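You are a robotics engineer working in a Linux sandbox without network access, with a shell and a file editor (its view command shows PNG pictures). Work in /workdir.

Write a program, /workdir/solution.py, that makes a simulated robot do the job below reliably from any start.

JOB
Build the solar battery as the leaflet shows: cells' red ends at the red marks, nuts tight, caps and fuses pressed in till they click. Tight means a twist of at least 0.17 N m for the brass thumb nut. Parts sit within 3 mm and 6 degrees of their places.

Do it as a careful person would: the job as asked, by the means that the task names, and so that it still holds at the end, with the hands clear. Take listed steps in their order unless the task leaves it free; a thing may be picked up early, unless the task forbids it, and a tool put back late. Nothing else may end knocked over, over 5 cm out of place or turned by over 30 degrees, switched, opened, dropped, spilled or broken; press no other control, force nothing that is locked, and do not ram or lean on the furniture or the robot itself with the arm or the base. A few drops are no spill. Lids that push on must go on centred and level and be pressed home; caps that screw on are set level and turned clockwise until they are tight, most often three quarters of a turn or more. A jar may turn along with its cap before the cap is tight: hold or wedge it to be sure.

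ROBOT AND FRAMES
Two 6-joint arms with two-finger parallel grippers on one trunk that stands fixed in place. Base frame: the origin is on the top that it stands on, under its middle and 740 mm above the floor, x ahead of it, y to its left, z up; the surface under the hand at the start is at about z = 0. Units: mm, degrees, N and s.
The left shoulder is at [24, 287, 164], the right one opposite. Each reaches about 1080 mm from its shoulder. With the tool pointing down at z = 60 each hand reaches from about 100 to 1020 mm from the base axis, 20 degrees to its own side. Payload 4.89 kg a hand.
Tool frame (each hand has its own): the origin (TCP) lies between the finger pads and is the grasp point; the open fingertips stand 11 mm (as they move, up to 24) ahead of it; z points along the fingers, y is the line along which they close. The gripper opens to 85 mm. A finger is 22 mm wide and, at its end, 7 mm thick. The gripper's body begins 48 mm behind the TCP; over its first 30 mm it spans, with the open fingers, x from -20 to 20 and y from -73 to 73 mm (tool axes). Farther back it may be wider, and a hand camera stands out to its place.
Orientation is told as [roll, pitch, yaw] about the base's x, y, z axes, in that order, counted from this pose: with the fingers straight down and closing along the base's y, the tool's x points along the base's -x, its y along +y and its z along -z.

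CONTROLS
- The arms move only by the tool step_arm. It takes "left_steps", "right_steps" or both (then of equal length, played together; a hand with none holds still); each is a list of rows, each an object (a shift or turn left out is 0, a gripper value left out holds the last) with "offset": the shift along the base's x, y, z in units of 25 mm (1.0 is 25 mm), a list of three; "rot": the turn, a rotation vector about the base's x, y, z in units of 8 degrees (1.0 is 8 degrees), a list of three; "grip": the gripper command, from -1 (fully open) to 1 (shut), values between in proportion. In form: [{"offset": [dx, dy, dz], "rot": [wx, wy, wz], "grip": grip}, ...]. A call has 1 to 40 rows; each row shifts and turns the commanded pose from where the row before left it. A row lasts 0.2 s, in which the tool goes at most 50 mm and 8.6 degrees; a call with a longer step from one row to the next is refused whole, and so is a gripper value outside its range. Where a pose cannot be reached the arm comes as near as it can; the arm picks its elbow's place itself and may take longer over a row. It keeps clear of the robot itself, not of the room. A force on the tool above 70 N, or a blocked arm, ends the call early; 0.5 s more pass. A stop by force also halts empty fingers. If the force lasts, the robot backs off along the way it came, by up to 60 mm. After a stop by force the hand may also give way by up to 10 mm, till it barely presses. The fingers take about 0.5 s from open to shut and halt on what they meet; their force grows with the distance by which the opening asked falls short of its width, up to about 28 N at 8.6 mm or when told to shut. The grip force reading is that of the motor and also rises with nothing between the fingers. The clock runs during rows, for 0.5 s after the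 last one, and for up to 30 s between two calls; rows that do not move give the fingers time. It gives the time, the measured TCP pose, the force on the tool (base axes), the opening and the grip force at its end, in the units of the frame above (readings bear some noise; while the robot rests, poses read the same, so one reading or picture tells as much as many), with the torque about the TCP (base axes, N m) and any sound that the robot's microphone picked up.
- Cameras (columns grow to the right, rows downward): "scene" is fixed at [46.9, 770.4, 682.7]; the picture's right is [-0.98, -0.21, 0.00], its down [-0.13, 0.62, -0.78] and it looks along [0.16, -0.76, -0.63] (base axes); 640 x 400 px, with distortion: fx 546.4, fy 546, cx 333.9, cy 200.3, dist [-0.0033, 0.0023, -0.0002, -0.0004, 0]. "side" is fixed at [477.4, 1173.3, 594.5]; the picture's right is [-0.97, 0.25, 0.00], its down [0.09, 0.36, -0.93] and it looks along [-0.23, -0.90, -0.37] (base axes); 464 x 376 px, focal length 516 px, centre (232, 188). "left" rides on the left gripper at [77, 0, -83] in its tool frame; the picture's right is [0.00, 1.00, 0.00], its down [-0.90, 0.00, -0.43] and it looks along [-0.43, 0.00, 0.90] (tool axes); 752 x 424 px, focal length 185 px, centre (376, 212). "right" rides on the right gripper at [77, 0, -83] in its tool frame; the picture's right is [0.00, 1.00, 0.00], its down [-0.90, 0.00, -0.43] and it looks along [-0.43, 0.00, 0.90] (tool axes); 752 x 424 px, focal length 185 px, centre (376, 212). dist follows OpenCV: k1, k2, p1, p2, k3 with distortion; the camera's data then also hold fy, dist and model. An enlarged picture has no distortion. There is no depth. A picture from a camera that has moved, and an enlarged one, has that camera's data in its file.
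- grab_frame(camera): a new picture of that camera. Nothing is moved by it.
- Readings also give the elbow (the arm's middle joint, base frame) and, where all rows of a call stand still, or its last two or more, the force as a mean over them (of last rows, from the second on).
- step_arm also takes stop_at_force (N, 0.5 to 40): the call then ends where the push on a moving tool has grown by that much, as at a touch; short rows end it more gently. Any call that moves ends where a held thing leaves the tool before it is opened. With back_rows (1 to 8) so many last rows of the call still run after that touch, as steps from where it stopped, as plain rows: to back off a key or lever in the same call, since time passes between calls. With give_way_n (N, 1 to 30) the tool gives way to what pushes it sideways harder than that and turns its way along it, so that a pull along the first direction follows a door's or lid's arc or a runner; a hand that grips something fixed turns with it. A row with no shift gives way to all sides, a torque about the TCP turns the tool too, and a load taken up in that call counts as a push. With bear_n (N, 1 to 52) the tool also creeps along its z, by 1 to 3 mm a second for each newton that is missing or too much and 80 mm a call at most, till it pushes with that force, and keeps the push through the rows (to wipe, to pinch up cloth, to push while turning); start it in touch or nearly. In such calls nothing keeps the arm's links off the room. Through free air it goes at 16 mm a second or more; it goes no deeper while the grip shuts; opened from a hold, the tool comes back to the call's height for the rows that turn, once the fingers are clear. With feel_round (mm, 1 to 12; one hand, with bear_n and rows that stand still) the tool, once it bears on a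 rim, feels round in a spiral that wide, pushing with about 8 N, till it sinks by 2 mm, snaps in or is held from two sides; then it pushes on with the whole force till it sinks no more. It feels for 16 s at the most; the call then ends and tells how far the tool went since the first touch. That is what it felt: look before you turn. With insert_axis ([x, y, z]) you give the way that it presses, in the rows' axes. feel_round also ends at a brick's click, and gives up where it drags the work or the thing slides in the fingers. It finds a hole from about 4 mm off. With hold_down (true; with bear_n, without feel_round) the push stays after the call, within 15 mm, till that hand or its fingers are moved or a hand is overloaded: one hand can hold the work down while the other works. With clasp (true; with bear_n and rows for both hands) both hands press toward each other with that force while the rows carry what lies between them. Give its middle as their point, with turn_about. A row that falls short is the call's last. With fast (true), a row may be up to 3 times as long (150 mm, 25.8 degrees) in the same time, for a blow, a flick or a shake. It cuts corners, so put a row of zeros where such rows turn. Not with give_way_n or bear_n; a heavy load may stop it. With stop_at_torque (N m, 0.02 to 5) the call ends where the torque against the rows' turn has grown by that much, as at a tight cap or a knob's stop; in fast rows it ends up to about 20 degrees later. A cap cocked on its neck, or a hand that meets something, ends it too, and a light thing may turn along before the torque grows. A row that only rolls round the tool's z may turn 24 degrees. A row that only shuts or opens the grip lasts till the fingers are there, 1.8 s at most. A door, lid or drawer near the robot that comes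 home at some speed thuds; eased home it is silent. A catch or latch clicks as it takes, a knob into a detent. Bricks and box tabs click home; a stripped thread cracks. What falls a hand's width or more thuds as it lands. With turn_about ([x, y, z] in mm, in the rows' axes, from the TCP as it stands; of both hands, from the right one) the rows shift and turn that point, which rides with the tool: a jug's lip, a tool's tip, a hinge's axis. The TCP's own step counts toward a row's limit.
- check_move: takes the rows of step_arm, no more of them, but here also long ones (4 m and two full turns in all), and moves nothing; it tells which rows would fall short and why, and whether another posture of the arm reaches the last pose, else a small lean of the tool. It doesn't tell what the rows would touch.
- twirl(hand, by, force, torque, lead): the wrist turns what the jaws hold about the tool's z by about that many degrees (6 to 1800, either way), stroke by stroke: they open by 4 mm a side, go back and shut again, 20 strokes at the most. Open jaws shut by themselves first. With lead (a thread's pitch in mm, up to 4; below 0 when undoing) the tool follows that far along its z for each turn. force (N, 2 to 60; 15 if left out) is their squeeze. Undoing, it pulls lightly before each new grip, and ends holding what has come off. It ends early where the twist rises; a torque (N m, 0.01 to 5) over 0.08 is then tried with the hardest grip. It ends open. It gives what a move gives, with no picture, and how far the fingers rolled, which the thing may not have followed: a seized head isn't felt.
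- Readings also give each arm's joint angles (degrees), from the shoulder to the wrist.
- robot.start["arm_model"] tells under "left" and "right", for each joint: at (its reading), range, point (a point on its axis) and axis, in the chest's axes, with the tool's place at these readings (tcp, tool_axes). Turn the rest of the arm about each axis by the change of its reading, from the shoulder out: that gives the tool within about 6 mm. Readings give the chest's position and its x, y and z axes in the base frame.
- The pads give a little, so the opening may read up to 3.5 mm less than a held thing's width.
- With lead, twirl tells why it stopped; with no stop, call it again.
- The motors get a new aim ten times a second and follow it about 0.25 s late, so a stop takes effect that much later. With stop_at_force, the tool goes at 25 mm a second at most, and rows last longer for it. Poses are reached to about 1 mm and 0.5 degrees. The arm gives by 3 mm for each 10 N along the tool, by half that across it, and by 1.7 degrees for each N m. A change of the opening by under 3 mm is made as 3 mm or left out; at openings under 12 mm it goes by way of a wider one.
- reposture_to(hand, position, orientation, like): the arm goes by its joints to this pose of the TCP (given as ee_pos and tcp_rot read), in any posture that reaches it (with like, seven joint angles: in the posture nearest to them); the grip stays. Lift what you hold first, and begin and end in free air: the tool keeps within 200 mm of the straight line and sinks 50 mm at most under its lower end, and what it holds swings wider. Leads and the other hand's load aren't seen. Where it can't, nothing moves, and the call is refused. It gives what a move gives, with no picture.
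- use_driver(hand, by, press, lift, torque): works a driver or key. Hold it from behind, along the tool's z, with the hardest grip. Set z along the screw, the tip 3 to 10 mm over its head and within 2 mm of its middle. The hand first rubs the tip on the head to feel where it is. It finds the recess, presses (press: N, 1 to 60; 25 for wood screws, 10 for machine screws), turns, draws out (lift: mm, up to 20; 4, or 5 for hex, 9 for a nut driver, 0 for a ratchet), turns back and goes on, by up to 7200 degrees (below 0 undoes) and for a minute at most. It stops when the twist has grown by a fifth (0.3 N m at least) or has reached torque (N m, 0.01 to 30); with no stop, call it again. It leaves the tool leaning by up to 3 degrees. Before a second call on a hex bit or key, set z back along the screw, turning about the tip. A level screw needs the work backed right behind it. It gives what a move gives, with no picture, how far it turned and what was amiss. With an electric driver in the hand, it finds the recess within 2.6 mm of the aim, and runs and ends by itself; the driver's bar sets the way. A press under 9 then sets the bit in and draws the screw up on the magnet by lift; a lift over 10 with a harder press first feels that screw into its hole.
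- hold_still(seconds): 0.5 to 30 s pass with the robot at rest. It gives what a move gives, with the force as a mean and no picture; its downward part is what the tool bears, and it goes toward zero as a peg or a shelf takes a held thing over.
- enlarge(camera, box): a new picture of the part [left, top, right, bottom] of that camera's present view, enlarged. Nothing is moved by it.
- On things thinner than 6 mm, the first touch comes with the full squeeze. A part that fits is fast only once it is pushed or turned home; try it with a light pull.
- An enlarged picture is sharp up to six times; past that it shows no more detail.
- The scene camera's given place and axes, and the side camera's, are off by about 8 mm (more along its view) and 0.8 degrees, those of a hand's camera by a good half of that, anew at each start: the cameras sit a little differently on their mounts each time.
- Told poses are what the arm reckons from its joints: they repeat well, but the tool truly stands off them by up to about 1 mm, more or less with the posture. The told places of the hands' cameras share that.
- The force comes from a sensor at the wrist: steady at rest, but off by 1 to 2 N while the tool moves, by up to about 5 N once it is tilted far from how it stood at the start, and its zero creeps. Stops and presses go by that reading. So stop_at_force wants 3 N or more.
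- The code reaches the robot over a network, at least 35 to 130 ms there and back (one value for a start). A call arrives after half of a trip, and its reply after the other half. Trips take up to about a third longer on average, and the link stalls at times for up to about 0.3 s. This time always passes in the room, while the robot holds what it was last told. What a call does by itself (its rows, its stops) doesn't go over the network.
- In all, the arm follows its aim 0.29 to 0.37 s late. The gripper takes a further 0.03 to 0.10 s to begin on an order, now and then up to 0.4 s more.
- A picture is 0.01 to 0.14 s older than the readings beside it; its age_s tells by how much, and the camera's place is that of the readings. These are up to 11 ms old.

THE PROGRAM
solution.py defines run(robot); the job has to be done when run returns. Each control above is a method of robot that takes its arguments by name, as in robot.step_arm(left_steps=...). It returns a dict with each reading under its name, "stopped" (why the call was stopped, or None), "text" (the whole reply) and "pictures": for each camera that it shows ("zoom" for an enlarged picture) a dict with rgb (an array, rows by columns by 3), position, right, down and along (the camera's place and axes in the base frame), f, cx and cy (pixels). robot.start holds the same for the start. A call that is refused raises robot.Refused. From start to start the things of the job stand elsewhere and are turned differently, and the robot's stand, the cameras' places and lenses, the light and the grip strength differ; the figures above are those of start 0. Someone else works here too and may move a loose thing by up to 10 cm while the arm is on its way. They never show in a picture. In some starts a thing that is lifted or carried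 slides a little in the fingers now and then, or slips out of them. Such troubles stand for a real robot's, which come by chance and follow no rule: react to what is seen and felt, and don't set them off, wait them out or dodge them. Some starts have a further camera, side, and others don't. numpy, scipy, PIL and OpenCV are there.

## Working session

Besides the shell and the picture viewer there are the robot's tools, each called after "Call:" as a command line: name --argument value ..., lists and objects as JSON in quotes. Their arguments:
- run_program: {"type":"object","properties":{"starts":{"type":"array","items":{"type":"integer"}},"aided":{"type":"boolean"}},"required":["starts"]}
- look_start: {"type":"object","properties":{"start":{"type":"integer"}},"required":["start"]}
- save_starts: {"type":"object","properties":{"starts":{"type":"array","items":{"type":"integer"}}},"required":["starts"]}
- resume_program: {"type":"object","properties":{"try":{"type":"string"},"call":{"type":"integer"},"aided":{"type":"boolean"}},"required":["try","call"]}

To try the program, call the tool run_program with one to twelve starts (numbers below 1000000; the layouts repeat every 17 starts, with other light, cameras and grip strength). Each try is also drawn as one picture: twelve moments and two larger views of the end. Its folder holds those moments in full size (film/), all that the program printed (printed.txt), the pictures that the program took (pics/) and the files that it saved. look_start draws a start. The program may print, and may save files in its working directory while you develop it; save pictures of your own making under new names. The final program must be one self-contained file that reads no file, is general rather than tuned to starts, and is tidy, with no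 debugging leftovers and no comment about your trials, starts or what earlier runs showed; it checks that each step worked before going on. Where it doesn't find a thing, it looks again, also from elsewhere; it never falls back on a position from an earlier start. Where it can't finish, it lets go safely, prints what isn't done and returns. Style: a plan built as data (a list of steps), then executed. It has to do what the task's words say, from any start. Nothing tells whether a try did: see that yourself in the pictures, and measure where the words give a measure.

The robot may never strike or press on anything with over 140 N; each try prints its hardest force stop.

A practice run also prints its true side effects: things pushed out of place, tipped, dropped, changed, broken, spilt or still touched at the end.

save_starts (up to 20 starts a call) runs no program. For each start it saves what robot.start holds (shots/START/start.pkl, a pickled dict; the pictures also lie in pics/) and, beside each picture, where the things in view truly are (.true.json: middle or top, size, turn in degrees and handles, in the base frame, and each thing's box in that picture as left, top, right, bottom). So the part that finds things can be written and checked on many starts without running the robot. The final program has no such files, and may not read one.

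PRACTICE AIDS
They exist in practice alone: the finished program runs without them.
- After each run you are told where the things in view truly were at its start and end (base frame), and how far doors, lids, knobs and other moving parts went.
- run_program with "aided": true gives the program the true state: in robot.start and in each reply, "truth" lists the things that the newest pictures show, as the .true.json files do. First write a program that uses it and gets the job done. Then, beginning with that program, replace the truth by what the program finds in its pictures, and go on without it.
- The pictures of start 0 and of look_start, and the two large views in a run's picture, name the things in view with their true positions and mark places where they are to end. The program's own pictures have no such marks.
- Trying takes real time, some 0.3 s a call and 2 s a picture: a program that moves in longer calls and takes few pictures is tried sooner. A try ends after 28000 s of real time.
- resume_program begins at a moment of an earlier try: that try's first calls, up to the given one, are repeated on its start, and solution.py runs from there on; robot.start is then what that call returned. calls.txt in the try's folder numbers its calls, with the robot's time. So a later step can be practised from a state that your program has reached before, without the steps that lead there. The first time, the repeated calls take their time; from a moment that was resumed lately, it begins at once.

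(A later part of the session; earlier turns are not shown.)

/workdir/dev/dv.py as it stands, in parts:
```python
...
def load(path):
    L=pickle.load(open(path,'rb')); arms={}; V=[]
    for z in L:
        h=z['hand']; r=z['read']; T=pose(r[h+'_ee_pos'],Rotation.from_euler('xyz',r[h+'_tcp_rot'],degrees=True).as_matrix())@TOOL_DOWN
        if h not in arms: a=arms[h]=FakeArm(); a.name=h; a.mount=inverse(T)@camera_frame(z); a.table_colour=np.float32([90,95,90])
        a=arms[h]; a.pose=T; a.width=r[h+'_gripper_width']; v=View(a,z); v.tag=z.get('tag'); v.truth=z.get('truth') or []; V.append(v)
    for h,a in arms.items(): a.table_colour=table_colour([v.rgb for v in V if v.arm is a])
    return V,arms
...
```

```bash
cd /workdir/dev; sed -n 1,330p src/30_vision.py
```

```text
# ---------------------------------------------------------------- seeing

# For each colour, one or two ranges of hue, saturation and brightness (its logarithm, against the table's).
EVERY = (-999, 999)
COLOURS = {
    "any": [(EVERY, EVERY, EVERY)],
    "clear": [(EVERY, (-1, 0.45), EVERY)],
    "steel": [(EVERY, (-1, 0.35), EVERY)],
    "grey": [(EVERY, (-1, 0.3), EVERY)],
    "white": [(EVERY, (-1, 0.26), (0.42, 9))],
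    "black": [((-80, 25), (0.05, 0.3), (-9, 0.0)), (EVERY, (-1, 0.4), (-9, -0.45))],
    "red": [((-18, 15), (0.5, 9), EVERY)],
    "orange": [((17, 39), (0.72, 9), EVERY)],
    "copper": [((17, 39), (0.68, 9), EVERY), ((22, 60), (0.12, 1), (0.88, 9))],
    "brass": [((38, 64), (0.68, 1.9), EVERY), ((44, 70), (0.15, 1), (0.85, 9))],
    "yellow": [((41, 66), (0.95, 9), EVERY), ((36, 60), (0.45, 1.2), (0.62, 9))],
    "green": [((62, 165), (0.3, 9), EVERY), ((55, 165), (0.12, 1), (0.25, 9))],
    "blue": [((-170, -115), (0.35, 9), EVERY), ((-170, -55), (0.13, 1), EVERY)],
    "wood": [((20, 42), (0.3, 0.66), (0, 0.95))],
    "paper": [((-90, 45), (0.04, 0.3), (0.1, 9)), (EVERY, (-1, 0.26), (0.42, 9))],
    "table": [(EVERY, (-1, 0.09), (-0.5, 0.35))],
}
COLOUR_NUMBER = {name: number for number, name in enumerate(COLOURS)}
COLOUR_RANGES = np.array([(ranges * 2)[:2] for ranges in COLOURS.values()], np.float32)
TELLING = COLOUR_NUMBER["white"]
GLARE = np.float32([52, 0.2, 1.1])
NOTHING = -1
LIKELY, SURE, PLAIN = 0.27, 0.45, 0.66


def camera_frame(picture):
    return pose(picture["position"], np.array([picture["right"], picture["down"], picture["along"]]).T)


def cast(solids, origins, rays):
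    """For rays in the solids' frame: how far each goes to the first solid, and that solid's number."""
    rays = np.where(abs(rays) < 1e-6, 1e-6, rays).astype(np.float32)
    (dx, dy, dz), (ox, oy, oz) = np.moveaxis(rays, -1, 0), np.moveaxis(origins.astype(np.float32), -1, 0)
    per_x, per_y, per_z, per_flat = 1 / dx, 1 / dy, 1 / dz, 1 / (dx * dx + dy * dy)
    distance, number = np.full(dx.shape, np.inf, np.float32), np.full(dx.shape, NOTHING)
    for index, solid in enumerate(solids):
        (cx, cy, cz), (hx, hy, hz) = solid.centre.tolist(), solid.half.tolist()
        x, y, z = cx - ox, cy - oy, cz - oz
        if solid.round:
            middle = (x * dx + y * dy) * per_flat
            inside = (hx * hx - (x * dy - y * dx) ** 2 * per_flat) * per_flat
            chord = np.copysign(np.sqrt(abs(inside)), inside)
            near, far = middle - chord, middle + chord
        else:
            at_x, at_y, span_x, span_y = x * per_x, y * per_y, hx * abs(per_x), hy * abs(per_y)
            near, far = np.maximum(at_x - span_x, at_y - span_y), np.minimum(at_x + span_x, at_y + span_y)
        at_z, span_z = z * per_z, hz * abs(per_z)
        near, far = np.maximum(near, at_z - span_z), np.minimum(far, at_z + span_z)
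        hit = (near < far) & (near > 0) & (near < distance)
        distance[hit], number[hit] = near[hit], index
    return distance, number


def first_hits(things, eye, rays):
    """For rays from the eye: the distance, the thing's number, the solid's number and the colour of what they meet."""
    distance = np.full(len(rays), np.inf)
    owner, solid, colour = np.full((3, len(rays)), NOTHING)
    for index, thing in enumerate(things):
        offset = thing.centre - eye
        near = np.flatnonzero(offset @ offset - (rays @ offset) ** 2 < thing.part.radius ** 2)
        if len(near):
            reach, number = cast(thing.part.solids, apply(inverse(thing.pose), eye), rays[near] @ thing.pose[:3, :3])
            hit = reach < distance[near]
            near, number = near[hit], number[hit]
            distance[near], owner[near], solid[near] = reach[hit], index, number
            colour[near] = np.array([COLOUR_NUMBER[each.colour] for each in thing.part.solids])[number]
    return distance, owner, solid, colour


def solid_edges(solid, eye, spacing):
    """Points and directions along a solid's edges and, for a cylinder, along its outline as seen from the eye."""
    def stations(half):
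        count = int(np.clip(2 * half / spacing, 2 + 2 * (half > 6), 14))
        return (np.arange(count) + 0.5) * 2 / count - 1

    levels = (np.sign(solid.centre[2]),) if solid.half[2] < PAINT else (1, -1)
    if solid.round:
        spin = np.linspace(0, 2 * np.pi, int(np.clip(2 * np.pi * solid.half[0] / spacing, 8, 24)), endpoint=False)
        edges = [(np.c_[np.cos(spin), np.sin(spin), 0 * spin + z], np.c_[-np.sin(spin), np.cos(spin), 0 * spin])
                 for z in levels]
        away = (eye - solid.centre)[:2]
        bearing, graze = np.arctan2(away[1], away[0]), np.arccos(min(1, solid.half[0] / norm(away)))
        lines = [(2, (np.cos(bearing + side), np.sin(bearing + side), 0)) for side in (-graze, graze)]
    else:
        edges = []
        lines = [(axis, side * (Y, X)[axis] + z * Z) for axis in (0, 1) for side in (-1, 1) for z in levels]
        lines += [(2, (x, y, 0)) for x in (-1, 1) for y in (-1, 1)]
    for axis, middle in lines:
        if solid.half[axis] > 1.5:
            along, direction = stations(solid.half[axis]), np.eye(3)[axis]
            edges.append((middle + np.outer(along, direction), np.tile(direction, (len(along), 1))))
    return solid.centre + solid.half * np.vstack([each[0] for each in edges]), np.vstack([each[1] for each in edges])


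class View:
    """A picture of a hand's camera, with the pose that the hand had."""

    def __init__(self, arm, picture):
        self.arm, self.tool, self.rgb = arm, arm.pose, picture["rgb"]
        self.focal, self.middle = picture["f"], np.array([picture["cx"], picture["cy"]]) - 0.5
        self.size = np.array(self.rgb.shape[1::-1])
        self.hand = Thing(gripper(round(arm.width)), self.tool)
        self.maps = {}

    @property
    def frame(self):
        return self.tool @ self.arm.mount

    @property
    def eye(self):
        return self.frame[:3, 3]

    def project(self, points):
        local = apply(inverse(self.frame), points)
        return self.middle + self.focal * local[..., :2] / np.maximum(local[..., 2:], 1e-3)

    def rays(self, pixels):
        flat = (pixels - self.middle) / self.focal
        return unit(np.concatenate([flat, np.ones_like(flat[..., :1])], -1)) @ self.frame[:3, :3].T

    def on_level(self, pixels, height):
        rays = self.rays(pixels)
        return self.eye + rays * (height - self.eye[2]) / np.minimum(rays[..., 2:], -0.05)

    def scale(self, points):
        """Pixels to the millimetre at the points."""
        return self.focal / np.maximum(apply(inverse(self.frame), points)[..., 2], 1)

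    def contains(self, pixels, margin=0):
        return ((pixels >= margin) & (pixels <= self.size - 1 - margin)).all(-1)

    def sample(self, pixels):
        """The colours at a two-dimensional array of pixels."""
        return cv2.remap(self.rgb, pixels.astype(np.float32), None, cv2.INTER_LINEAR,
                         borderMode=cv2.BORDER_REPLICATE).astype(np.float32)

    def tones(self, rgb):
        """Hue, saturation and brightness of colours, without the camera's cast and gain; glare suits any metal."""
        red, green, blue = np.moveaxis(np.log((rgb + 6) / (self.arm.table_colour + 6)), -1, 0)
        a, b = red - (green + blue) / 2, 0.866 * (green - blue)
        tones = np.stack([np.degrees(np.arctan2(b, a)), np.hypot(a, b), np.maximum(np.maximum(red, green), blue)], -1)
        tones[(rgb[..., 0] > 240) & (rgb[..., 1] > 240) & (rgb[..., 2] > 150)] = GLARE
        return tones

    def colour_map(self, colour):
        """The likeness to a colour, from 0 to 255, at half the picture's size."""
        if colour not in self.maps:
            tones = self.tones(cv2.pyrDown(self.rgb).astype(np.float32))
            self.maps[colour] = np.uint8(255 * likeness(tones, COLOUR_NUMBER[colour]))
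        return self.maps[colour]

    def likeness_at(self, points, colour):
        """The likeness to a colour at a two-dimensional array of points; 0 beyond the picture."""
        return cv2.remap(self.colour_map(colour), np.float32(self.project(points) / 2), None, cv2.INTER_LINEAR) / 255

    def blobs(self, colour):
        """The middle pixel and the area in square millimetres of each patch of a colour."""
        mask = cv2.morphologyEx(np.uint8(self.colour_map(colour) > 127), cv2.MORPH_OPEN, np.ones((2, 2)))
        _, _, stats, middles = cv2.connectedComponentsWithStats(mask, connectivity=4)
        pixels = 2 * middles[1:] - 1
        return zip(pixels, 4 * stats[1:, cv2.CC_STAT_AREA] / self.scale(self.on_level(pixels, 20)) ** 2)


def likeness(tones, colour):
    """From 0 to 1: how well the tones suit the colour (a number, or an array of numbers)."""
    best = 0
    for ranges in np.moveaxis(COLOUR_RANGES[colour], -3, 0):
        match = 1
        for index, softness in enumerate((8, 0.08, 0.16)):
            outside = np.maximum(ranges[..., index, 0] - tones[..., index], tones[..., index] - ranges[..., index, 1])
            match = match * np.clip(0.5 - outside / softness, 0, 1)
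        best = np.maximum(best, match)
    return best


class Outline:
    """The edges that a view should show of a group of things, kept in the frame of the group's first thing."""

    def __init__(self, view, group, others):
        self.view = view
        eye, scene = view.eye, group + others + [view.hand]
        spacing = np.clip(max(each.part.radius for each in group) / 12, 2.2, 8)
        points, directions, owners = [], [], []
        for index, thing in enumerate(group):
            local_eye = apply(inverse(thing.pose), eye)
            for number, solid in enumerate(thing.part.solids):
                on, along = solid_edges(solid, local_eye, spacing)
                points.append(apply(thing.pose, on))
                directions.append(along @ thing.pose[:3, :3].T)
                owners.append(np.tile([index, number], (len(on), 1)))
        points, directions, owners = np.vstack(points), np.vstack(directions), np.vstack(owners)
        keep = view.contains(view.project(points), 3) & (norm(np.cross(directions, unit(points - eye))) > 0.25)
        points, directions, owners = points[keep], directions[keep], owners[keep]
        across = unit(np.cross(directions, points - eye))
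        sides = np.array([unit(points + side * across - eye) for side in (-0.5, 0.5)])
        depth, owner, solid, colour = (each.reshape(2, -1) for each in first_hits(scene, eye, sides.reshape(-1, 3)))
        depth = depth - norm(points - eye)
        own = (owner == owners[:, 0]) & (solid == owners[:, 1]) & (abs(depth) < 3)
        step = (depth > 3).any(0) | (colour[0] != colour[1])
        crease = own.all(0) & (abs(depth.sum(0)) > 0.4)
        keep = own.any(0) & (depth > -3).all(0) & (step | crease) & (owner < len(scene) - 1).all(0)
        bevels = np.array([group[index].part.solids[number].bevel for index, number in owners])
        axes = np.array([thing.pose[:3, :3] for thing in group])[owners[:, 0]]
        inward = across * (own[1] * 1 - own[0])[:, None] * (abs(across[:, None] @ axes).sum(-1) - 1)
        points = points + bevels[:, None] * inward
        back = inverse(group[0].pose)
        self.points, self.directions = apply(back, points[keep]), directions[keep] @ back[:3, :3].T
        self.colours = colour[:, keep]
        self.weights = np.where(step & (colour[0] != colour[1]), 1, np.where(own.all(0) & (bevels > 0), 0.1, 0.4))[keep]

    def measure(self, frame, reach):
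        """Looks up to reach mm to either side of each edge for the picture's edge."""
        view = self.view
        points, directions = apply(frame, self.points), self.directions @ frame[:3, :3].T
        pixels = view.project(points)
        along = unit(view.project(points + 0.5 * directions) - pixels)
        across = along[:, ::-1] * [1, -1]
        beside = view.project(points + np.cross(directions, unit(points - view.eye)))
        across *= np.sign(np.sum(across * (beside - pixels), 1))[:, None]
        span = max(reach * np.median(view.scale(points)), 2.0)
        pitch = max(0.5, span / 12)
        lag = max(1, round(1.5 / pitch))
        count = int(span / pitch) + 1
        offsets = np.arange(-count - 2 * lag, count + 2 * lag + 1) * pitch
        line = pixels[:, None] + offsets[:, None] * across[:, None]
        rgb = sum(view.sample(line + side * along[:, None]) for side in (-2.4, -1.2, 0, 1.2, 2.4)) / 5
        level = np.log(rgb + 25)
        contrast = norm(level[:, 3 * lag:-lag] - level[:, lag:-3 * lag])
        tones = view.tones(rgb)
        fits = []
        for side, part in enumerate((tones[:, :-4 * lag], tones[:, 4 * lag:])):
            mine, other = self.colours[side], self.colours[1 - side]
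            foreign = (mine == NOTHING) & (other >= TELLING)
            fit = likeness(part, np.where(foreign, other, np.maximum(mine, 0))[:, None])
            fits.append(np.where(foreign[:, None], 1 - 0.7 * fit, fit))
        offsets = offsets[2 * lag:-2 * lag]
        merit = np.sqrt(contrast) * (0.25 + fits[0] * fits[1]) * np.exp(-0.5 * (offsets / span) ** 2)
        peak = (contrast[:, 1:-1] >= contrast[:, :-2]) & (contrast[:, 1:-1] > contrast[:, 2:])
        best, row = (merit[:, 1:-1] * peak).argmax(1) + 1, np.arange(len(points))
        before, top, after = (contrast[row, best + each] for each in (-1, 0, 1))
        bend = np.minimum(before + after - 2 * top, -1e-6)
        offset = offsets[best] + pitch * np.clip(0.5 * (before - after) / bend, -1, 1)
        self.found = pixels + offset[:, None] * across
        self.strength = np.clip((top - 0.04) / 0.08, 0, 1) * peak[row, best - 1] * view.contains(self.found, 2)
        self.agreement = (fits[0] * fits[1])[row, best]

    def misses(self, frame):
        """How far each edge lies from the plane through the eye and its picture; also the points and planes."""
        points, directions = apply(frame, self.points), self.directions @ frame[:3, :3].T
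        planes = unit(np.cross(directions, self.view.rays(self.found)))
        return np.sum(planes * (points - self.view.eye), 1), points, planes

    def equations(self, frame, tolerance):
        """Weighted rows of the least squares for a step of the group and a step of the camera on the tool."""
        misses, points, planes = self.misses(frame)
        weights = self.weights * self.strength * (0.3 + 0.7 * self.agreement) / (1 + (misses / tolerance) ** 2)
        noise = np.hypot(0.2, 0.4 / np.median(self.view.scale(points)))
        weights = np.sqrt(weights * min(1, 60 / len(points))) / noise
        back, degree = self.view.tool[:3, :3], np.radians(1)
        rows = np.c_[planes, degree * np.cross(points - frame[:3, 3], planes), -planes @ back,
                     degree * np.cross(planes, points - self.view.eye) @ back]
        return rows * weights[:, None], -misses * weights

    def support(self, frame):
        """The weight of the edges that the picture bears out, and that of all edges."""
        misses, points, _ = self.misses(frame)
        near = np.exp(-0.5 * (misses / np.hypot(0.6, 0.8 / self.view.scale(points))) ** 2)
        borne = self.weights * self.strength * near * (0.3 + 0.7 * self.agreement)
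        return np.array([borne.sum(), self.weights.sum()])


def outlines_of(group, views, others):
    outlines = [Outline(view, group, others) for view in views]
    return [outline for outline in outlines if len(outline.points) >= 12]


def fit(group, views, others, play, reaches=(3, 1.5, 1), axes=np.eye(3)):
    """Moves a rigid group of things onto the views' edges; tells whether the views bear it out there.

    play: by how much the group may be off, as three shifts and three turns along the axes given.
    """
    lead = group[0]
    start, riders = lead.pose, [inverse(lead.pose) @ thing.pose for thing in group]
    stiffness = np.kron(np.eye(2), axes.T) / np.array(play)[:, None]
    for number, reach in enumerate(reaches):
        if number == 0 or reaches[number - 1] > 2:
            outlines = outlines_of(group, views, others)
        if not outlines:
            lead.support = 0.0
            return False
        for outline in outlines:
            outline.measure(lead.pose, reach)
        for tolerance in (reach / 2, reach / 3, reach / 3):
            rows, wants = zip(*(outline.equations(lead.pose, tolerance) for outline in outlines))
            rows = np.vstack([each[:, :6] for each in rows] + [stiffness])
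            wants = np.concatenate(wants + (stiffness @ step_between(lead.pose, start),))
            lead.pose = moved(lead.pose, np.linalg.solve(rows.T @ rows, rows.T @ wants))
        for thing, rider in zip(group[1:], riders[1:]):
            thing.pose = lead.pose @ rider
    borne, lead.weight = sum(outline.support(lead.pose) for outline in outlines)
    lead.support = borne / lead.weight
    return lead.support > SURE


def table_colour(pictures):
    """The most common colour in the pictures."""
    small = [cv2.resize(rgb, (94, 53), interpolation=cv2.INTER_AREA) for rgb in pictures]
    pixels = np.log(np.reshape(small, (-1, 3)) + 6.0)
    tones = np.c_[pixels[:, 0] - pixels[:, 1], pixels[:, 2] - pixels[:, 1], pixels[:, 1] / 8]
    seeds = tones[::len(tones) // 150]
    alike = norm(seeds[:, None] - tones[::5]) < 0.035
    return np.float32(np.exp(np.median(pixels[::5][alike[alike.sum(1).argmax()]], 0)) - 6)


@functools.lru_cache(None)
def skin(part):
    """For each telling colour of a part: points on its bare surface, and their normals scaled by their areas."""
    patches = {}
    for solid in part.solids:
        if COLOUR_NUMBER[solid.colour] < TELLING:
            continue
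        pitch = max(2.5, np.sort(solid.half)[1] / 3)
        stations = [(np.arange(count) + 0.5) * 2 / count - 1 for count in np.clip(2 * solid.half // pitch, 1, 50)]
        for axis, side in itertools.product(range(3), (-1, 1)):
            grid = np.array(list(itertools.product(*[[side] if each == axis else stations[each] for each in range(3)])))
```

```bash
cd /workdir; cat > dev/t90.py <<'EOF'
import pickle, glob, collections
for d in sorted(glob.glob('runs/034_*')+glob.glob('runs/030_*')):
    T = pickle.load(open(d+'/trace.pkl','rb'))
    n=0; miss=collections.Counter()
    for name,w in T['events']:
        if name=='pick':
            n+=1
            c=collections.Counter([x[1] for x in w['mounted']]+[x[0] for x in w['loose']])
            if c['guard']<1: miss['guard']+=1
            if c['cell']<3: miss['cell']+=1
    print(d[5:],n,dict(miss))
EOF
python3 dev/t90.py
```

```text
030_start172 26 {}
030_start173 26 {}
030_start174 14 {}
030_start175 33 {}
030_start176 19 {}
030_start177 21 {}
030_start178 21 {}
030_start179 20 {}
030_start180 20 {}
030_start181 26 {}
030_start182 23 {}
030_start183 22 {}
034_start184 21 {}
034_start185 20 {}
034_start186 20 {}
034_start187 23 {}
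034_start188 0 {}
034_start189 20 {}
034_start190 20 {}
034_start191 21 {}
034_start192 23 {'cell': 2}
034_start193 20 {}
034_start194 21 {}
034_start195 23 {'cell': 3}
```

```bash
cd /workdir; cat dev/src/*.py > solution.py; python3 -m py_compile solution.py; python3 -m pyflakes solution.py 2>&1 | head; grep -n -i -E "open\(|pickle|DEV_|trace|TODO|debug" solution.py | head; wc solution.py; md5sum solution.py; cp -r dev/src dev/src_038
```

```text
python3.13: No module named pyflakes
1530:    def to_open(self, thing):
2033:        way = self.surroundings(thing).to_open(thing)
  2294  14611 120103 solution.py
02f4644c30b93921b48be17747043a2d  solution.py
```

Call:
run_program --starts '[196,197,198,199,200,201,202,203,204,205,206,207]'

```text
start 196: the program ran to its end; ended at 2323 s after 735 calls; force stops 0; side effects: none; picture: runs/038_start196/film.png
truly, at the start (base frame, mm): battery base middle [362.0, -49.0, 51.0], turned 177.0 degrees; blue battery cell middle [416.0, 325.0, 52.0], turned 4.0 degrees; blue battery cell middle [450.0, 245.0, 52.0], turned -90.0 degrees; blue battery cell middle [450.0, 165.0, 52.0], turned -90.0 degrees; red busbar middle [334.0, 130.0, 11.0], turned 1.0 degrees; orange busbar middle [325.0, 335.0, 11.0], turned 0.0 degrees; orange busbar middle [278.0, 68.0, 5.0], turned -172.0 degrees; black busbar middle [325.0, 275.0, 11.0], turned 0.0 degrees; white clamp bar middle [365.0, -315.0, 11.0], turned 0.0 degrees; clear terminal guard middle [365.0, -425.0, 41.0], turned 0.0 degrees; brass thumb nut middle [147.0, 280.0, 9.0], turned -47.0 degrees; brass thumb nut middle [202.0, 273.0, 10.0], turned -140.0 degrees; brass thumb nut middle [224.0, 209.0, 15.0], turned -147.0 degrees; brass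 thumb nut middle [129.0, 213.0, 9.0], turned -142.0 degrees; brass thumb nut middle [125.0, -221.0, 9.0], turned 104.0 degrees; brass thumb nut middle [242.0, -222.0, 10.0], turned -169.0 degrees
truly, at the end (base frame, mm): battery base middle [362.0, -49.0, 51.0], turned 177.0 degrees; blue battery cell middle [311.0, -46.0, 55.0], turned 177.0 degrees; blue battery cell middle [363.0, -48.0, 55.0], turned -3.0 degrees; blue battery cell middle [415.0, -51.0, 55.0], turned 177.0 degrees; red busbar middle [443.0, -19.0, 93.0], turned -4.0 degrees; orange busbar middle [339.0, -14.0, 93.0], turned -2.0 degrees; orange busbar middle [386.0, -82.0, 93.0], turned 176.0 degrees; black busbar middle [282.0, -78.0, 93.0], turned -4.0 degrees; white clamp bar middle [363.0, -48.0, 89.0], turned -3.0 degrees; clear terminal guard middle [361.0, -48.0, 107.0], turned -3.0 degrees; brass thumb nut middle [309.0, -79.0, 100.0], turned 3.0 degrees; brass thumb nut middle [361.0, -81.0, 100.0], turned -144.0 degrees; brass thumb nut middle [364.0, -15.0, 100.0], turned 64.0 degrees; brass thumb nut middle [313.0, -13.0, 100.0], turned -131.0 degrees; brass thumb nut middle [413.0, -84.0, 100.0], turned -10.0 degrees; brass thumb nut middle [416.0, -18.0, 100.0], turned 111.0 degrees
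The battery is built.

start 197: the program ran to its end; ended at 2489 s after 737 calls; force stops 0; side effects: none; picture: runs/038_start197/film.png
truly, at the start (base frame, mm): battery base middle [367.0, -46.0, 51.0], turned -86.0 degrees; blue battery cell middle [450.0, 325.0, 52.0], turned -90.0 degrees; blue battery cell middle [450.0, 245.0, 52.0], turned -90.0 degrees; blue battery cell middle [438.0, 160.0, 52.0], turned -78.0 degrees; red busbar middle [484.0, 61.0, 5.0], turned 76.0 degrees; orange busbar middle [325.0, 335.0, 11.0], turned 0.0 degrees; orange busbar middle [325.0, 155.0, 11.0], turned 0.0 degrees; black busbar middle [325.0, 275.0, 11.0], turned 0.0 degrees; white clamp bar middle [365.0, -315.0, 11.0], turned 0.0 degrees; clear terminal guard middle [365.0, -425.0, 41.0], turned 0.0 degrees; brass thumb nut middle [202.0, 354.0, 10.0], turned 22.0 degrees; brass thumb nut middle [253.0, 294.0, 15.0], turned 63.0 degrees; brass thumb nut middle [143.0, 199.0, 9.0], turned -14.0 degrees; brass thumb nut middle [144.0, 108.0, 9.0], turned -126.0 degrees; brass thumb nut middle [240.0, -260.0, 15.0], turned 90.0 degrees; brass thumb nut middle [292.0, -260.0, 15.0], turned 90.0 degrees
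truly, at the end (base frame, mm): battery base middle [367.0, -46.0, 51.0], turned -86.0 degrees; blue battery cell middle [371.0, -98.0, 55.0], turned -86.0 degrees; blue battery cell middle [367.0, -46.0, 55.0], turned 94.0 degrees; blue battery cell middle [363.0, 5.0, 55.0], turned -86.0 degrees; red busbar middle [328.0, 29.0, 93.0], turned -85.0 degrees; orange busbar middle [336.0, -74.0, 93.0], turned -85.0 degrees; orange busbar middle [398.0, -18.0, 93.0], turned -85.0 degrees; black busbar middle [406.0, -122.0, 93.0], turned -86.0 degrees; white clamp bar middle [367.0, -47.0, 89.0], turned 94.0 degrees; clear terminal guard middle [367.0, -47.0, 107.0], turned 94.0 degrees; brass thumb nut middle [404.0, -96.0, 100.0], turned -172.0 degrees; brass thumb nut middle [400.0, -43.0, 100.0], turned -121.0 degrees; brass thumb nut middle [338.0, -101.0, 100.0], turned 61.0 degrees; brass thumb nut middle [334.0, -48.0, 100.0], turned 4.0 degrees; brass thumb nut middle [396.0, 8.0, 100.0], turned -25.0 degrees; brass thumb nut middle [330.0, 2.0, 100.0], turned 0.0 degrees
The battery is built.

start 198: the program ran to its end; ended at 2650 s after 829 calls; force stops 0; side effects: none; picture: runs/038_start198/film.png
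truly, at the start (base frame, mm): battery base middle [390.0, -60.0, 51.0], turned -90.0 degrees; blue battery cell middle [450.0, 325.0, 52.0], turned -90.0 degrees; blue battery cell middle [450.0, 245.0, 52.0], turned -90.0 degrees; blue battery cell middle [450.0, 165.0, 52.0], turned -90.0 degrees; red busbar middle [282.0, -4.0, 5.0], turned 78.0 degrees; orange busbar middle [325.0, 335.0, 11.0], turned 0.0 degrees; orange busbar middle [325.0, 155.0, 11.0], turned 0.0 degrees; black busbar middle [325.0, 275.0, 11.0], turned 0.0 degrees; white clamp bar middle [365.0, -315.0, 11.0], turned 0.0 degrees; clear terminal guard middle [365.0, -425.0, 41.0], turned 0.0 degrees; brass thumb nut middle [188.0, 382.0, 11.0], turned -105.0 degrees; brass thumb nut middle [245.0, 301.0, 15.0], turned 87.0 degrees; brass thumb nut middle [237.0, 249.0, 15.0], turned 174.0 degrees; brass thumb nut middle [152.0, 90.0, 9.0], turned 42.0 degrees; brass thumb nut middle [240.0, -260.0, 15.0], turned 90.0 degrees; brass thumb nut middle [292.0, -260.0, 15.0], turned 90.0 degrees
truly, at the end (base frame, mm): battery base middle [390.0, -60.0, 51.0], turned -90.0 degrees; blue battery cell middle [390.0, -112.0, 55.0], turned -90.0 degrees; blue battery cell middle [389.0, -60.0, 55.0], turned 89.0 degrees; blue battery cell middle [390.0, -8.0, 55.0], turned -91.0 degrees; red busbar middle [357.0, 18.0, 93.0], turned -89.0 degrees; orange busbar middle [357.0, -86.0, 93.0], turned -89.0 degrees; orange busbar middle [422.0, -34.0, 93.0], turned -91.0 degrees; black busbar middle [424.0, -138.0, 93.0], turned -91.0 degrees; white clamp bar middle [390.0, -60.0, 89.0], turned 90.0 degrees; clear terminal guard middle [389.0, -61.0, 107.0], turned 90.0 degrees; brass thumb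 nut middle [423.0, -112.0, 100.0], turned -7.0 degrees; brass thumb nut middle [356.0, -60.0, 100.0], turned -46.0 degrees; brass thumb nut middle [357.0, -112.0, 100.0], turned -126.0 degrees; brass thumb nut middle [422.0, -60.0, 100.0], turned -84.0 degrees; brass thumb nut middle [423.0, -8.0, 100.0], turned -118.0 degrees; brass thumb nut middle [357.0, -7.0, 100.0], turned 171.0 degrees
first orange busbar: what was held has slipped out
nut 1: what was held has slipped out
guard: what was held has slipped out
The battery is built.

start 199: the program ran to its end; ended at 2520 s after 777 calls; force stops 0; side effects: none; picture: runs/038_start199/film.png
truly, at the start (base frame, mm): battery base middle [390.0, -60.0, 51.0], turned -90.0 degrees; blue battery cell middle [450.0, 325.0, 52.0], turned -90.0 degrees; blue battery cell middle [450.0, 245.0, 52.0], turned -90.0 degrees; blue battery cell middle [426.0, 165.0, 52.0], turned -146.0 degrees; red busbar middle [355.0, 203.0, 11.0], turned 96.0 degrees; orange busbar middle [325.0, 335.0, 11.0], turned 0.0 degrees; orange busbar middle [286.0, 30.0, 5.0], turned 69.0 degrees; black busbar middle [325.0, 275.0, 11.0], turned 0.0 degrees; white clamp bar middle [365.0, -315.0, 11.0], turned 0.0 degrees; clear terminal guard middle [365.0, -425.0, 41.0], turned 0.0 degrees; brass thumb nut middle [160.0, 325.0, 9.0], turned 151.0 degrees; brass thumb nut middle [237.0, 293.0, 15.0], turned -158.0 degrees; brass thumb nut middle [162.0, 243.0, 9.0], turned -19.0 degrees; brass thumb nut middle [164.0, 175.0, 9.0], turned 39.0 degrees; brass thumb nut middle [240.0, -260.0, 15.0], turned 90.0 degrees; brass thumb nut middle [292.0, -260.0, 15.0], turned 90.0 degrees
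truly, at the end (base frame, mm): battery base middle [390.0, -60.0, 51.0], turned -90.0 degrees; blue battery cell middle [390.0, -112.0, 55.0], turned -90.0 degrees; blue battery cell middle [390.0, -60.0, 55.0], turned 89.0 degrees; blue battery cell middle [390.0, -8.0, 55.0], turned -90.0 degrees; red busbar middle [357.0, 18.0, 93.0], turned 91.0 degrees; orange busbar middle [358.0, -85.0, 93.0], turned -90.0 degrees; orange busbar middle [424.0, -34.0, 93.0], turned 91.0 degrees; black busbar middle [423.0, -138.0, 93.0], turned -90.0 degrees; white clamp bar middle [390.0, -59.0, 89.0], turned 90.0 degrees; clear terminal guard middle [389.0, -61.0, 107.0], turned 90.0 degrees; brass thumb nut middle [423.0, -112.0, 100.0], turned -105.0 degrees; brass thumb nut middle [357.0, -60.0, 100.0], turned 34.0 degrees; brass thumb nut middle [423.0, -60.0, 99.0], turned -2.0 degrees; brass thumb nut middle [357.0, -111.0, 100.0], turned 49.0 degrees; brass thumb nut middle [423.0, -8.0, 100.0], turned 35.0 degrees; brass thumb nut middle [357.0, -8.0, 100.0], turned 125.0 degrees
red busbar: the red busbar has been moved
red busbar: the red busbar has been moved, and maybe its tray
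The battery is built.

start 200: the program ran to its end; ended at 2459 s after 736 calls; force stops 0; side effects: none; picture: runs/038_start200/film.png
truly, at the start (base frame, mm): battery base middle [311.0, -83.0, 51.0], turned -9.0 degrees; blue battery cell middle [450.0, 325.0, 52.0], turned -90.0 degrees; blue battery cell middle [450.0, 245.0, 52.0], turned -90.0 degrees; blue battery cell middle [450.0, 165.0, 52.0], turned -90.0 degrees; red busbar middle [326.0, 145.0, 11.0], turned 20.0 degrees; orange busbar middle [325.0, 335.0, 11.0], turned 0.0 degrees; orange busbar middle [277.0, 58.0, 5.0], turned 105.0 degrees; black busbar middle [325.0, 275.0, 11.0], turned 0.0 degrees; white clamp bar middle [365.0, -315.0, 11.0], turned 0.0 degrees; clear terminal guard middle [365.0, -425.0, 41.0], turned 0.0 degrees; brass thumb nut middle [252.0, 368.0, 15.0], turned 119.0 degrees; brass thumb nut middle [125.0, 291.0, 9.0], turned -161.0 degrees; brass thumb nut middle [74.0, 160.0, 9.0], turned -79.0 degrees; brass thumb nut middle [262.0, 194.0, 15.0], turned 111.0 degrees; brass thumb nut middle [101.0, -166.0, 9.0], turned 164.0 degrees; brass thumb nut middle [306.0, -268.0, 15.0], turned 19.0 degrees
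truly, at the end (base frame, mm): battery base middle [311.0, -83.0, 51.0], turned -9.0 degrees; blue battery cell middle [362.0, -91.0, 55.0], turned -9.0 degrees; blue battery cell middle [311.0, -83.0, 55.0], turned 171.0 degrees; blue battery cell middle [260.0, -75.0, 55.0], turned -9.0 degrees; red busbar middle [230.0, -104.0, 93.0], turned -8.0 degrees; orange busbar middle [331.0, -120.0, 93.0], turned -9.0 degrees; orange busbar middle [290.0, -47.0, 93.0], turned 171.0 degrees; black busbar middle [394.0, -62.0, 93.0], turned -9.0 degrees; white clamp bar middle [312.0, -83.0, 89.0], turned -9.0 degrees; clear terminal guard middle [311.0, -82.0, 107.0], turned -9.0 degrees; brass thumb nut middle [367.0, -58.0, 100.0], turned 121.0 degrees; brass thumb nut middle [357.0, -123.0, 100.0], turned -139.0 degrees; brass thumb nut middle [316.0, -50.0, 100.0], turned -140.0 degrees; brass thumb nut middle [306.0, -116.0, 100.0], turned 40.0 degrees; brass thumb nut middle [255.0, -108.0, 100.0], turned 155.0 degrees; brass thumb nut middle [265.0, -42.0, 100.0], turned 29.0 degrees
The battery is built.

start 201: the program ran to its end; ended at 2805 s after 960 calls; force stops 0; side effects: none; picture: runs/038_start201/film.png
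truly, at the start (base frame, mm): battery base middle [390.0, 90.0, 51.0], turned -90.0 degrees; blue battery cell middle [450.0, 475.0, 52.0], turned -90.0 degrees; blue battery cell middle [450.0, 395.0, 52.0], turned -90.0 degrees; blue battery cell middle [450.0, 315.0, 52.0], turned -90.0 degrees; red busbar middle [347.0, 317.0, 11.0], turned -165.0 degrees; orange busbar middle [325.0, 485.0, 11.0], turned 0.0 degrees; orange busbar middle [285.0, 115.0, 5.0], turned -76.0 degrees; black busbar middle [325.0, 425.0, 11.0], turned 0.0 degrees; white clamp bar middle [367.0, -150.0, 11.0], turned 0.0 degrees; clear terminal guard middle [366.0, -260.0, 41.0], turned 0.0 degrees; brass thumb nut middle [261.0, 446.0, 15.0], turned -48.0 degrees; brass thumb nut middle [168.0, 415.0, 9.0], turned -87.0 degrees; brass thumb nut middle [223.0, 360.0, 15.0], turned -13.0 degrees; brass thumb nut middle [144.0, 266.0, 9.0], turned -85.0 degrees; brass thumb nut middle [242.0, -94.0, 15.0], turned 90.0 degrees; brass thumb nut middle [294.0, -95.0, 15.0], turned 90.0 degrees
truly, at the end (base frame, mm): battery base middle [390.0, 90.0, 51.0], turned -90.0 degrees; blue battery cell middle [390.0, 38.0, 55.0], turned -91.0 degrees; blue battery cell middle [390.0, 90.0, 55.0], turned 89.0 degrees; blue battery cell middle [390.0, 142.0, 55.0], turned -90.0 degrees; red busbar middle [357.0, 168.0, 93.0], turned 90.0 degrees; orange busbar middle [357.0, 64.0, 93.0], turned 91.0 degrees; orange busbar middle [422.0, 115.0, 93.0], turned -90.0 degrees; black busbar middle [422.0, 12.0, 93.0], turned -90.0 degrees; white clamp bar middle [389.0, 90.0, 89.0], turned 90.0 degrees; clear terminal guard middle [390.0, 89.0, 107.0], turned 90.0 degrees; brass thumb nut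 middle [423.0, 90.0, 100.0], turned -57.0 degrees; brass thumb nut middle [357.0, 38.0, 100.0], turned -125.0 degrees; brass thumb nut middle [357.0, 90.0, 100.0], turned 140.0 degrees; brass thumb nut middle [423.0, 38.0, 100.0], turned 106.0 degrees; brass thumb nut middle [423.0, 142.0, 100.0], turned 126.0 degrees; brass thumb nut middle [357.0, 142.0, 100.0], turned -38.0 degrees
red busbar: what was held has slipped out
nut 5: the thumb nut doesn't go in
nut 5: what was held has slipped out
yellow fuse: what was held has slipped out
The battery is built.

start 202: the program ran to its end; ended at 2516 s after 759 calls; force stops 0; side effects: none; picture: runs/038_start202/film.png
truly, at the start (base frame, mm): battery base middle [433.0, -54.0, 51.0], turned 100.0 degrees; blue battery cell middle [450.0, 325.0, 52.0], turned -90.0 degrees; blue battery cell middle [450.0, 245.0, 52.0], turned -90.0 degrees; blue battery cell middle [450.0, 165.0, 52.0], turned -90.0 degrees; red busbar middle [299.0, 184.0, 11.0], turned 147.0 degrees; orange busbar middle [325.0, 335.0, 11.0], turned 0.0 degrees; orange busbar middle [277.0, 14.0, 5.0], turned 109.0 degrees; black busbar middle [325.0, 275.0, 11.0], turned 0.0 degrees; white clamp bar middle [365.0, -315.0, 11.0], turned 0.0 degrees; clear terminal guard middle [365.0, -425.0, 41.0], turned 0.0 degrees; brass thumb nut middle [74.0, 305.0, 9.0], turned -60.0 degrees; brass thumb nut middle [200.0, 280.0, 10.0], turned 1.0 degrees; brass thumb nut middle [148.0, 127.0, 9.0], turned -90.0 degrees; brass thumb nut middle [224.0, 87.0, 9.0], turned -22.0 degrees; brass thumb nut middle [240.0, -260.0, 15.0], turned 90.0 degrees; brass thumb nut middle [291.0, -243.0, 15.0], turned -179.0 degrees
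truly, at the end (base frame, mm): battery base middle [433.0, -54.0, 51.0], turned 100.0 degrees; blue battery cell middle [424.0, -3.0, 55.0], turned 100.0 degrees; blue battery cell middle [433.0, -54.0, 55.0], turned -80.0 degrees; blue battery cell middle [442.0, -105.0, 55.0], turned 100.0 degrees; red busbar middle [480.0, -124.0, 93.0], turned 100.0 degrees; orange busbar middle [461.0, -24.0, 93.0], turned -79.0 degrees; orange busbar middle [406.0, -86.0, 93.0], turned 99.0 degrees; black busbar middle [388.0, 17.0, 93.0], turned -80.0 degrees; white clamp bar middle [434.0, -55.0, 89.0], turned 100.0 degrees; clear terminal guard middle [433.0, -55.0, 107.0], turned 100.0 degrees; brass thumb nut middle [456.0, 2.0, 100.0], turned 78.0 degrees; brass thumb nut middle [391.0, -9.0, 100.0], turned -166.0 degrees; brass thumb nut middle [401.0, -60.0, 100.0], turned 15.0 degrees; brass thumb nut middle [410.0, -111.0, 100.0], turned -57.0 degrees; brass thumb nut middle [466.0, -48.0, 100.0], turned -36.0 degrees; brass thumb nut middle [475.0, -100.0, 100.0], turned -179.0 degrees
red cap: the red cap has been moved, and maybe its tray
The battery is built.

start 203: the program ran to its end; ended at 2641 s after 818 calls; force stops 0; side effects: none; picture: runs/038_start203/film.png
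truly, at the start (base frame, mm): battery base middle [328.0, -50.0, 51.0], turned 92.0 degrees; blue battery cell middle [450.0, 325.0, 52.0], turned -90.0 degrees; blue battery cell middle [450.0, 245.0, 52.0], turned -90.0 degrees; blue battery cell middle [460.0, 170.0, 52.0], turned 64.0 degrees; red busbar middle [325.0, 215.0, 11.0], turned 0.0 degrees; orange busbar middle [325.0, 335.0, 11.0], turned 0.0 degrees; orange busbar middle [325.0, 155.0, 11.0], turned 0.0 degrees; black busbar middle [325.0, 275.0, 11.0], turned 0.0 degrees; white clamp bar middle [365.0, -315.0, 11.0], turned 0.0 degrees; clear terminal guard middle [365.0, -425.0, 41.0], turned 0.0 degrees; brass thumb nut middle [175.0, 353.0, 9.0], turned 108.0 degrees; brass thumb nut middle [170.0, 274.0, 9.0], turned 59.0 degrees; brass thumb nut middle [240.0, 215.0, 15.0], turned 90.0 degrees; brass thumb nut middle [183.0, 131.0, 9.0], turned -14.0 degrees; brass thumb nut middle [243.0, -219.0, 10.0], turned -143.0 degrees; brass thumb nut middle [292.0, -260.0, 15.0], turned 90.0 degrees
truly, at the end (base frame, mm): battery base middle [328.0, -50.0, 51.0], turned 92.0 degrees; blue battery cell middle [325.0, 2.0, 55.0], turned 92.0 degrees; blue battery cell middle [327.0, -50.0, 55.0], turned -88.0 degrees; blue battery cell middle [330.0, -102.0, 55.0], turned 92.0 degrees; red busbar middle [364.0, -127.0, 93.0], turned -87.0 degrees; orange busbar middle [360.0, -23.0, 93.0], turned -88.0 degrees; orange busbar middle [296.0, -77.0, 93.0], turned -88.0 degrees; black busbar middle [292.0, 26.0, 93.0], turned -88.0 degrees; white clamp bar middle [328.0, -50.0, 89.0], turned 92.0 degrees; clear terminal guard middle [328.0, -50.0, 107.0], turned 92.0 degrees; brass thumb nut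 middle [293.0, 0.0, 100.0], turned -32.0 degrees; brass thumb nut middle [294.0, -51.0, 100.0], turned -127.0 degrees; brass thumb nut middle [360.0, -49.0, 100.0], turned 51.0 degrees; brass thumb nut middle [358.0, 3.0, 100.0], turned -156.0 degrees; brass thumb nut middle [363.0, -101.0, 100.0], turned 148.0 degrees; brass thumb nut middle [297.0, -103.0, 100.0], turned 69.0 degrees
first orange busbar: what was held has slipped out
nut 3: what was held has slipped out
yellow fuse: what was held has slipped out
The battery is built.

start 204: the program ran to its end; ended at 2611 s after 764 calls; force stops 0; side effects: none; picture: runs/038_start204/film.png
truly, at the start (base frame, mm): battery base middle [342.0, -48.0, 51.0], turned -96.0 degrees; blue battery cell middle [435.0, 349.0, 52.0], turned 86.0 degrees; blue battery cell middle [450.0, 245.0, 52.0], turned -90.0 degrees; blue battery cell middle [450.0, 165.0, 52.0], turned -90.0 degrees; red busbar middle [325.0, 215.0, 11.0], turned 0.0 degrees; orange busbar middle [325.0, 335.0, 11.0], turned 0.0 degrees; orange busbar middle [337.0, 154.0, 11.0], turned 6.0 degrees; black busbar middle [325.0, 275.0, 11.0], turned 0.0 degrees; white clamp bar middle [365.0, -315.0, 11.0], turned 0.0 degrees; clear terminal guard middle [365.0, -425.0, 41.0], turned 0.0 degrees; brass thumb nut middle [260.0, 326.0, 15.0], turned -39.0 degrees; brass thumb nut middle [111.0, 156.0, 9.0], turned -176.0 degrees; brass thumb nut middle [122.0, 37.0, 9.0], turned 62.0 degrees; brass thumb nut middle [152.0, -227.0, 9.0], turned -120.0 degrees; brass thumb nut middle [292.0, -260.0, 15.0], turned 90.0 degrees; red post cap middle [344.0, -260.0, 16.0], turned 90.0 degrees
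truly, at the end (base frame, mm): battery base middle [342.0, -48.0, 51.0], turned -96.0 degrees; blue battery cell middle [336.0, -99.0, 55.0], turned -97.0 degrees; blue battery cell middle [342.0, -48.0, 55.0], turned 83.0 degrees; blue battery cell middle [348.0, 4.0, 55.0], turned -96.0 degrees; red busbar middle [318.0, 33.0, 93.0], turned -96.0 degrees; orange busbar middle [306.0, -69.0, 93.0], turned -96.0 degrees; orange busbar middle [377.0, -26.0, 93.0], turned 83.0 degrees; black busbar middle [367.0, -129.0, 93.0], turned -96.0 degrees; white clamp bar middle [342.0, -48.0, 89.0], turned 83.0 degrees; clear terminal guard middle [342.0, -48.0, 107.0], turned 84.0 degrees; brass thumb nut middle [304.0, -95.0, 100.0], turned 115.0 degrees; brass thumb nut middle [375.0, -52.0, 100.0], turned 30.0 degrees; brass thumb nut middle [309.0, -44.0, 100.0], turned 128.0 degrees; brass thumb nut middle [369.0, -103.0, 100.0], turned -90.0 degrees; brass thumb nut middle [381.0, 0.0, 100.0], turned -44.0 degrees; brass thumb nut middle [316.0, 7.0, 100.0], turned 172.0 degrees
nut 1: the thumb nut has been moved
nut 6: the left hand can't get there
The battery is built.

start 205: the program ran to its end; ended at 2352 s after 738 calls; force stops 0; side effects: none; picture: runs/038_start205/film.png
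truly, at the start (base frame, mm): battery base middle [373.0, 371.0, 51.0], turned 156.0 degrees; blue battery cell middle [450.0, 725.0, 52.0], turned -90.0 degrees; blue battery cell middle [450.0, 645.0, 52.0], turned -90.0 degrees; blue battery cell middle [454.0, 551.0, 52.0], turned -104.0 degrees; red busbar middle [325.0, 615.0, 11.0], turned 0.0 degrees; orange busbar middle [325.0, 735.0, 11.0], turned 0.0 degrees; orange busbar middle [306.0, 543.0, 11.0], turned 26.0 degrees; black busbar middle [325.0, 675.0, 11.0], turned 0.0 degrees; white clamp bar middle [365.0, 85.0, 11.0], turned 0.0 degrees; clear terminal guard middle [365.0, -25.0, 41.0], turned 0.0 degrees; brass thumb nut middle [64.0, 706.0, 9.0], turned 64.0 degrees; brass thumb nut middle [140.0, 698.0, 9.0], turned 36.0 degrees; brass thumb nut middle [255.0, 596.0, 15.0], turned -18.0 degrees; brass thumb nut middle [152.0, 550.0, 9.0], turned 17.0 degrees; brass thumb nut middle [154.0, 166.0, 9.0], turned -50.0 degrees; brass thumb nut middle [292.0, 140.0, 15.0], turned 90.0 degrees
truly, at the end (base frame, mm): battery base middle [373.0, 371.0, 51.0], turned 156.0 degrees; blue battery cell middle [326.0, 391.0, 55.0], turned 156.0 degrees; blue battery cell middle [374.0, 371.0, 55.0], turned -25.0 degrees; blue battery cell middle [420.0, 349.0, 55.0], turned 156.0 degrees; red busbar middle [457.0, 369.0, 93.0], turned 156.0 degrees; orange busbar middle [364.0, 412.0, 93.0], turned 156.0 degrees; orange busbar middle [383.0, 330.0, 93.0], turned -26.0 degrees; black busbar middle [289.0, 372.0, 93.0], turned -25.0 degrees; white clamp bar middle [372.0, 371.0, 89.0], turned -24.0 degrees; clear terminal guard middle [373.0, 371.0, 107.0], turned 156.0 degrees; brass thumb nut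 middle [313.0, 361.0, 100.0], turned -95.0 degrees; brass thumb nut middle [340.0, 421.0, 100.0], turned -29.0 degrees; brass thumb nut middle [359.0, 341.0, 100.0], turned -77.0 degrees; brass thumb nut middle [407.0, 319.0, 100.0], turned -141.0 degrees; brass thumb nut middle [388.0, 401.0, 100.0], turned 79.0 degrees; brass thumb nut middle [434.0, 379.0, 100.0], turned -156.0 degrees
The battery is built.

start 206: the program ran to its end; ended at 2432 s after 783 calls; force stops 0; side effects: none; picture: runs/038_start206/film.png
truly, at the start (base frame, mm): battery base middle [338.0, -74.0, 51.0], turned 0.0 degrees; blue battery cell middle [450.0, 325.0, 52.0], turned -90.0 degrees; blue battery cell middle [464.0, 247.0, 52.0], turned 83.0 degrees; blue battery cell middle [450.0, 165.0, 52.0], turned -90.0 degrees; red busbar middle [325.0, 215.0, 11.0], turned 0.0 degrees; orange busbar middle [325.0, 335.0, 11.0], turned 0.0 degrees; orange busbar middle [325.0, 155.0, 11.0], turned 0.0 degrees; black busbar middle [325.0, 275.0, 11.0], turned 0.0 degrees; white clamp bar middle [365.0, -315.0, 11.0], turned 0.0 degrees; clear terminal guard middle [365.0, -425.0, 41.0], turned 0.0 degrees; brass thumb nut middle [225.0, 367.0, 15.0], turned -46.0 degrees; brass thumb nut middle [202.0, 290.0, 10.0], turned -113.0 degrees; brass thumb nut middle [132.0, 246.0, 9.0], turned 130.0 degrees; brass thumb nut middle [153.0, 154.0, 9.0], turned -124.0 degrees; brass thumb nut middle [240.0, -260.0, 15.0], turned 90.0 degrees; brass thumb nut middle [278.0, -281.0, 15.0], turned 180.0 degrees
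truly, at the end (base frame, mm): battery base middle [338.0, -74.0, 51.0], turned 0.0 degrees; blue battery cell middle [390.0, -75.0, 55.0], turned -1.0 degrees; blue battery cell middle [338.0, -75.0, 55.0], turned -180.0 degrees; blue battery cell middle [286.0, -75.0, 55.0], turned 0.0 degrees; red busbar middle [260.0, -108.0, 93.0], turned 0.0 degrees; orange busbar middle [363.0, -108.0, 93.0], turned -1.0 degrees; orange busbar middle [312.0, -42.0, 93.0], turned -179.0 degrees; black busbar middle [416.0, -41.0, 93.0], turned 0.0 degrees; white clamp bar middle [338.0, -74.0, 89.0], turned 0.0 degrees; clear terminal guard middle [337.0, -74.0, 107.0], turned 0.0 degrees; brass thumb nut middle [390.0, -42.0, 100.0], turned 99.0 degrees; brass thumb nut middle [389.0, -108.0, 100.0], turned -86.0 degrees; brass thumb nut middle [338.0, -42.0, 100.0], turned 177.0 degrees; brass thumb nut middle [338.0, -108.0, 100.0], turned -97.0 degrees; brass thumb nut middle [286.0, -108.0, 100.0], turned -44.0 degrees; brass thumb nut middle [286.0, -42.0, 100.0], turned -89.0 degrees
nut 2: what was held has slipped out
yellow fuse: what was held has slipped out
The battery is built.

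start 207: the program ran to its end; ended at 2439 s after 771 calls; force stops 0; side effects: none; picture: runs/038_start207/film.png
truly, at the start (base frame, mm): battery base middle [349.0, -32.0, 51.0], turned 153.0 degrees; blue battery cell middle [450.0, 325.0, 52.0], turned -90.0 degrees; blue battery cell middle [450.0, 245.0, 52.0], turned -90.0 degrees; blue battery cell middle [450.0, 165.0, 52.0], turned -90.0 degrees; red busbar middle [342.0, 198.0, 11.0], turned 16.0 degrees; orange busbar middle [325.0, 335.0, 11.0], turned 0.0 degrees; orange busbar middle [325.0, 155.0, 11.0], turned 0.0 degrees; black busbar middle [325.0, 275.0, 11.0], turned 0.0 degrees; white clamp bar middle [365.0, -315.0, 11.0], turned 0.0 degrees; clear terminal guard middle [365.0, -425.0, 41.0], turned 0.0 degrees; brass thumb nut middle [55.0, 278.0, 9.0], turned 120.0 degrees; brass thumb nut middle [110.0, 255.0, 9.0], turned -79.0 degrees; brass thumb nut middle [172.0, 131.0, 9.0], turned 13.0 degrees; brass thumb nut middle [255.0, 178.0, 15.0], turned -77.0 degrees; brass thumb nut middle [180.0, -224.0, 9.0], turned 158.0 degrees; brass thumb nut middle [275.0, -251.0, 15.0], turned 153.0 degrees
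truly, at the end (base frame, mm): battery base middle [349.0, -32.0, 51.0], turned 153.0 degrees; blue battery cell middle [303.0, -9.0, 55.0], turned 153.0 degrees; blue battery cell middle [349.0, -33.0, 55.0], turned -27.0 degrees; blue battery cell middle [396.0, -55.0, 55.0], turned 153.0 degrees; red busbar middle [434.0, -38.0, 93.0], turned -27.0 degrees; orange busbar middle [357.0, -73.0, 93.0], turned -26.0 degrees; orange busbar middle [341.0, 8.0, 93.0], turned -26.0 degrees; black busbar middle [264.0, -27.0, 93.0], turned -26.0 degrees; white clamp bar middle [349.0, -32.0, 89.0], turned -27.0 degrees; clear terminal guard middle [349.0, -32.0, 107.0], turned -27.0 degrees; brass thumb nut middle [288.0, -39.0, 100.0], turned 159.0 degrees; brass thumb nut middle [317.0, 20.0, 100.0], turned 131.0 degrees; brass thumb nut middle [411.0, -26.0, 100.0], turned -156.0 degrees; brass thumb nut middle [381.0, -85.0, 100.0], turned -113.0 degrees; brass thumb nut middle [334.0, -62.0, 100.0], turned -114.0 degrees; brass thumb nut middle [364.0, -3.0, 100.0], turned -113.0 degrees
first orange busbar: the orange busbar has been moved
second orange busbar: the orange busbar has been moved, and maybe its tray
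The battery is built.
```

```bash
cd /workdir; ls runs/038_start196; ls runs/038_start196/film; ls runs/038_start196/pics | tail -8; grep -n -i twirl runs/038_start196/calls.txt | head -8 | cut -c1-330; grep -n -i -E "snap|click|thud|crack" runs/038_start196/calls.txt | head -10 | cut -c1-300; cat dev/t48.py
```

```text
calls.txt
film
film.png
pics
printed.txt
solution.py
00_0s.png
01_40s.png
02_100s.png
03_187s.png
04_282s.png
05_390s.png
06_621s.png
07_1001s.png
08_1312s.png
09_1610s.png
10_2051s.png
11_2323s.png
772_zoom.json
772_zoom.png
779_zoom.json
779_zoom.png
789_zoom.json
789_zoom.png
792_zoom.json
792_zoom.png
342:342 703.1 s twirl
344:344 763.9 s twirl
346:346 799.3 s twirl
387:387 940.3 s twirl
389:389 1000.9 s twirl
391:391 1034.7 s twirl
426:426 1164.9 s twirl
428:428 1226.4 s twirl
from tr import *
ims=[]
for a in sys.argv[3:]:
    n,i=a.split(':'); R=Run(n); v=R.view(int(i)); ims.append(gam(v.rgb))
mont(ims,int(sys.argv[1]),'/workdir/view/m.png',float(sys.argv[2]),sys.argv[3:])
```

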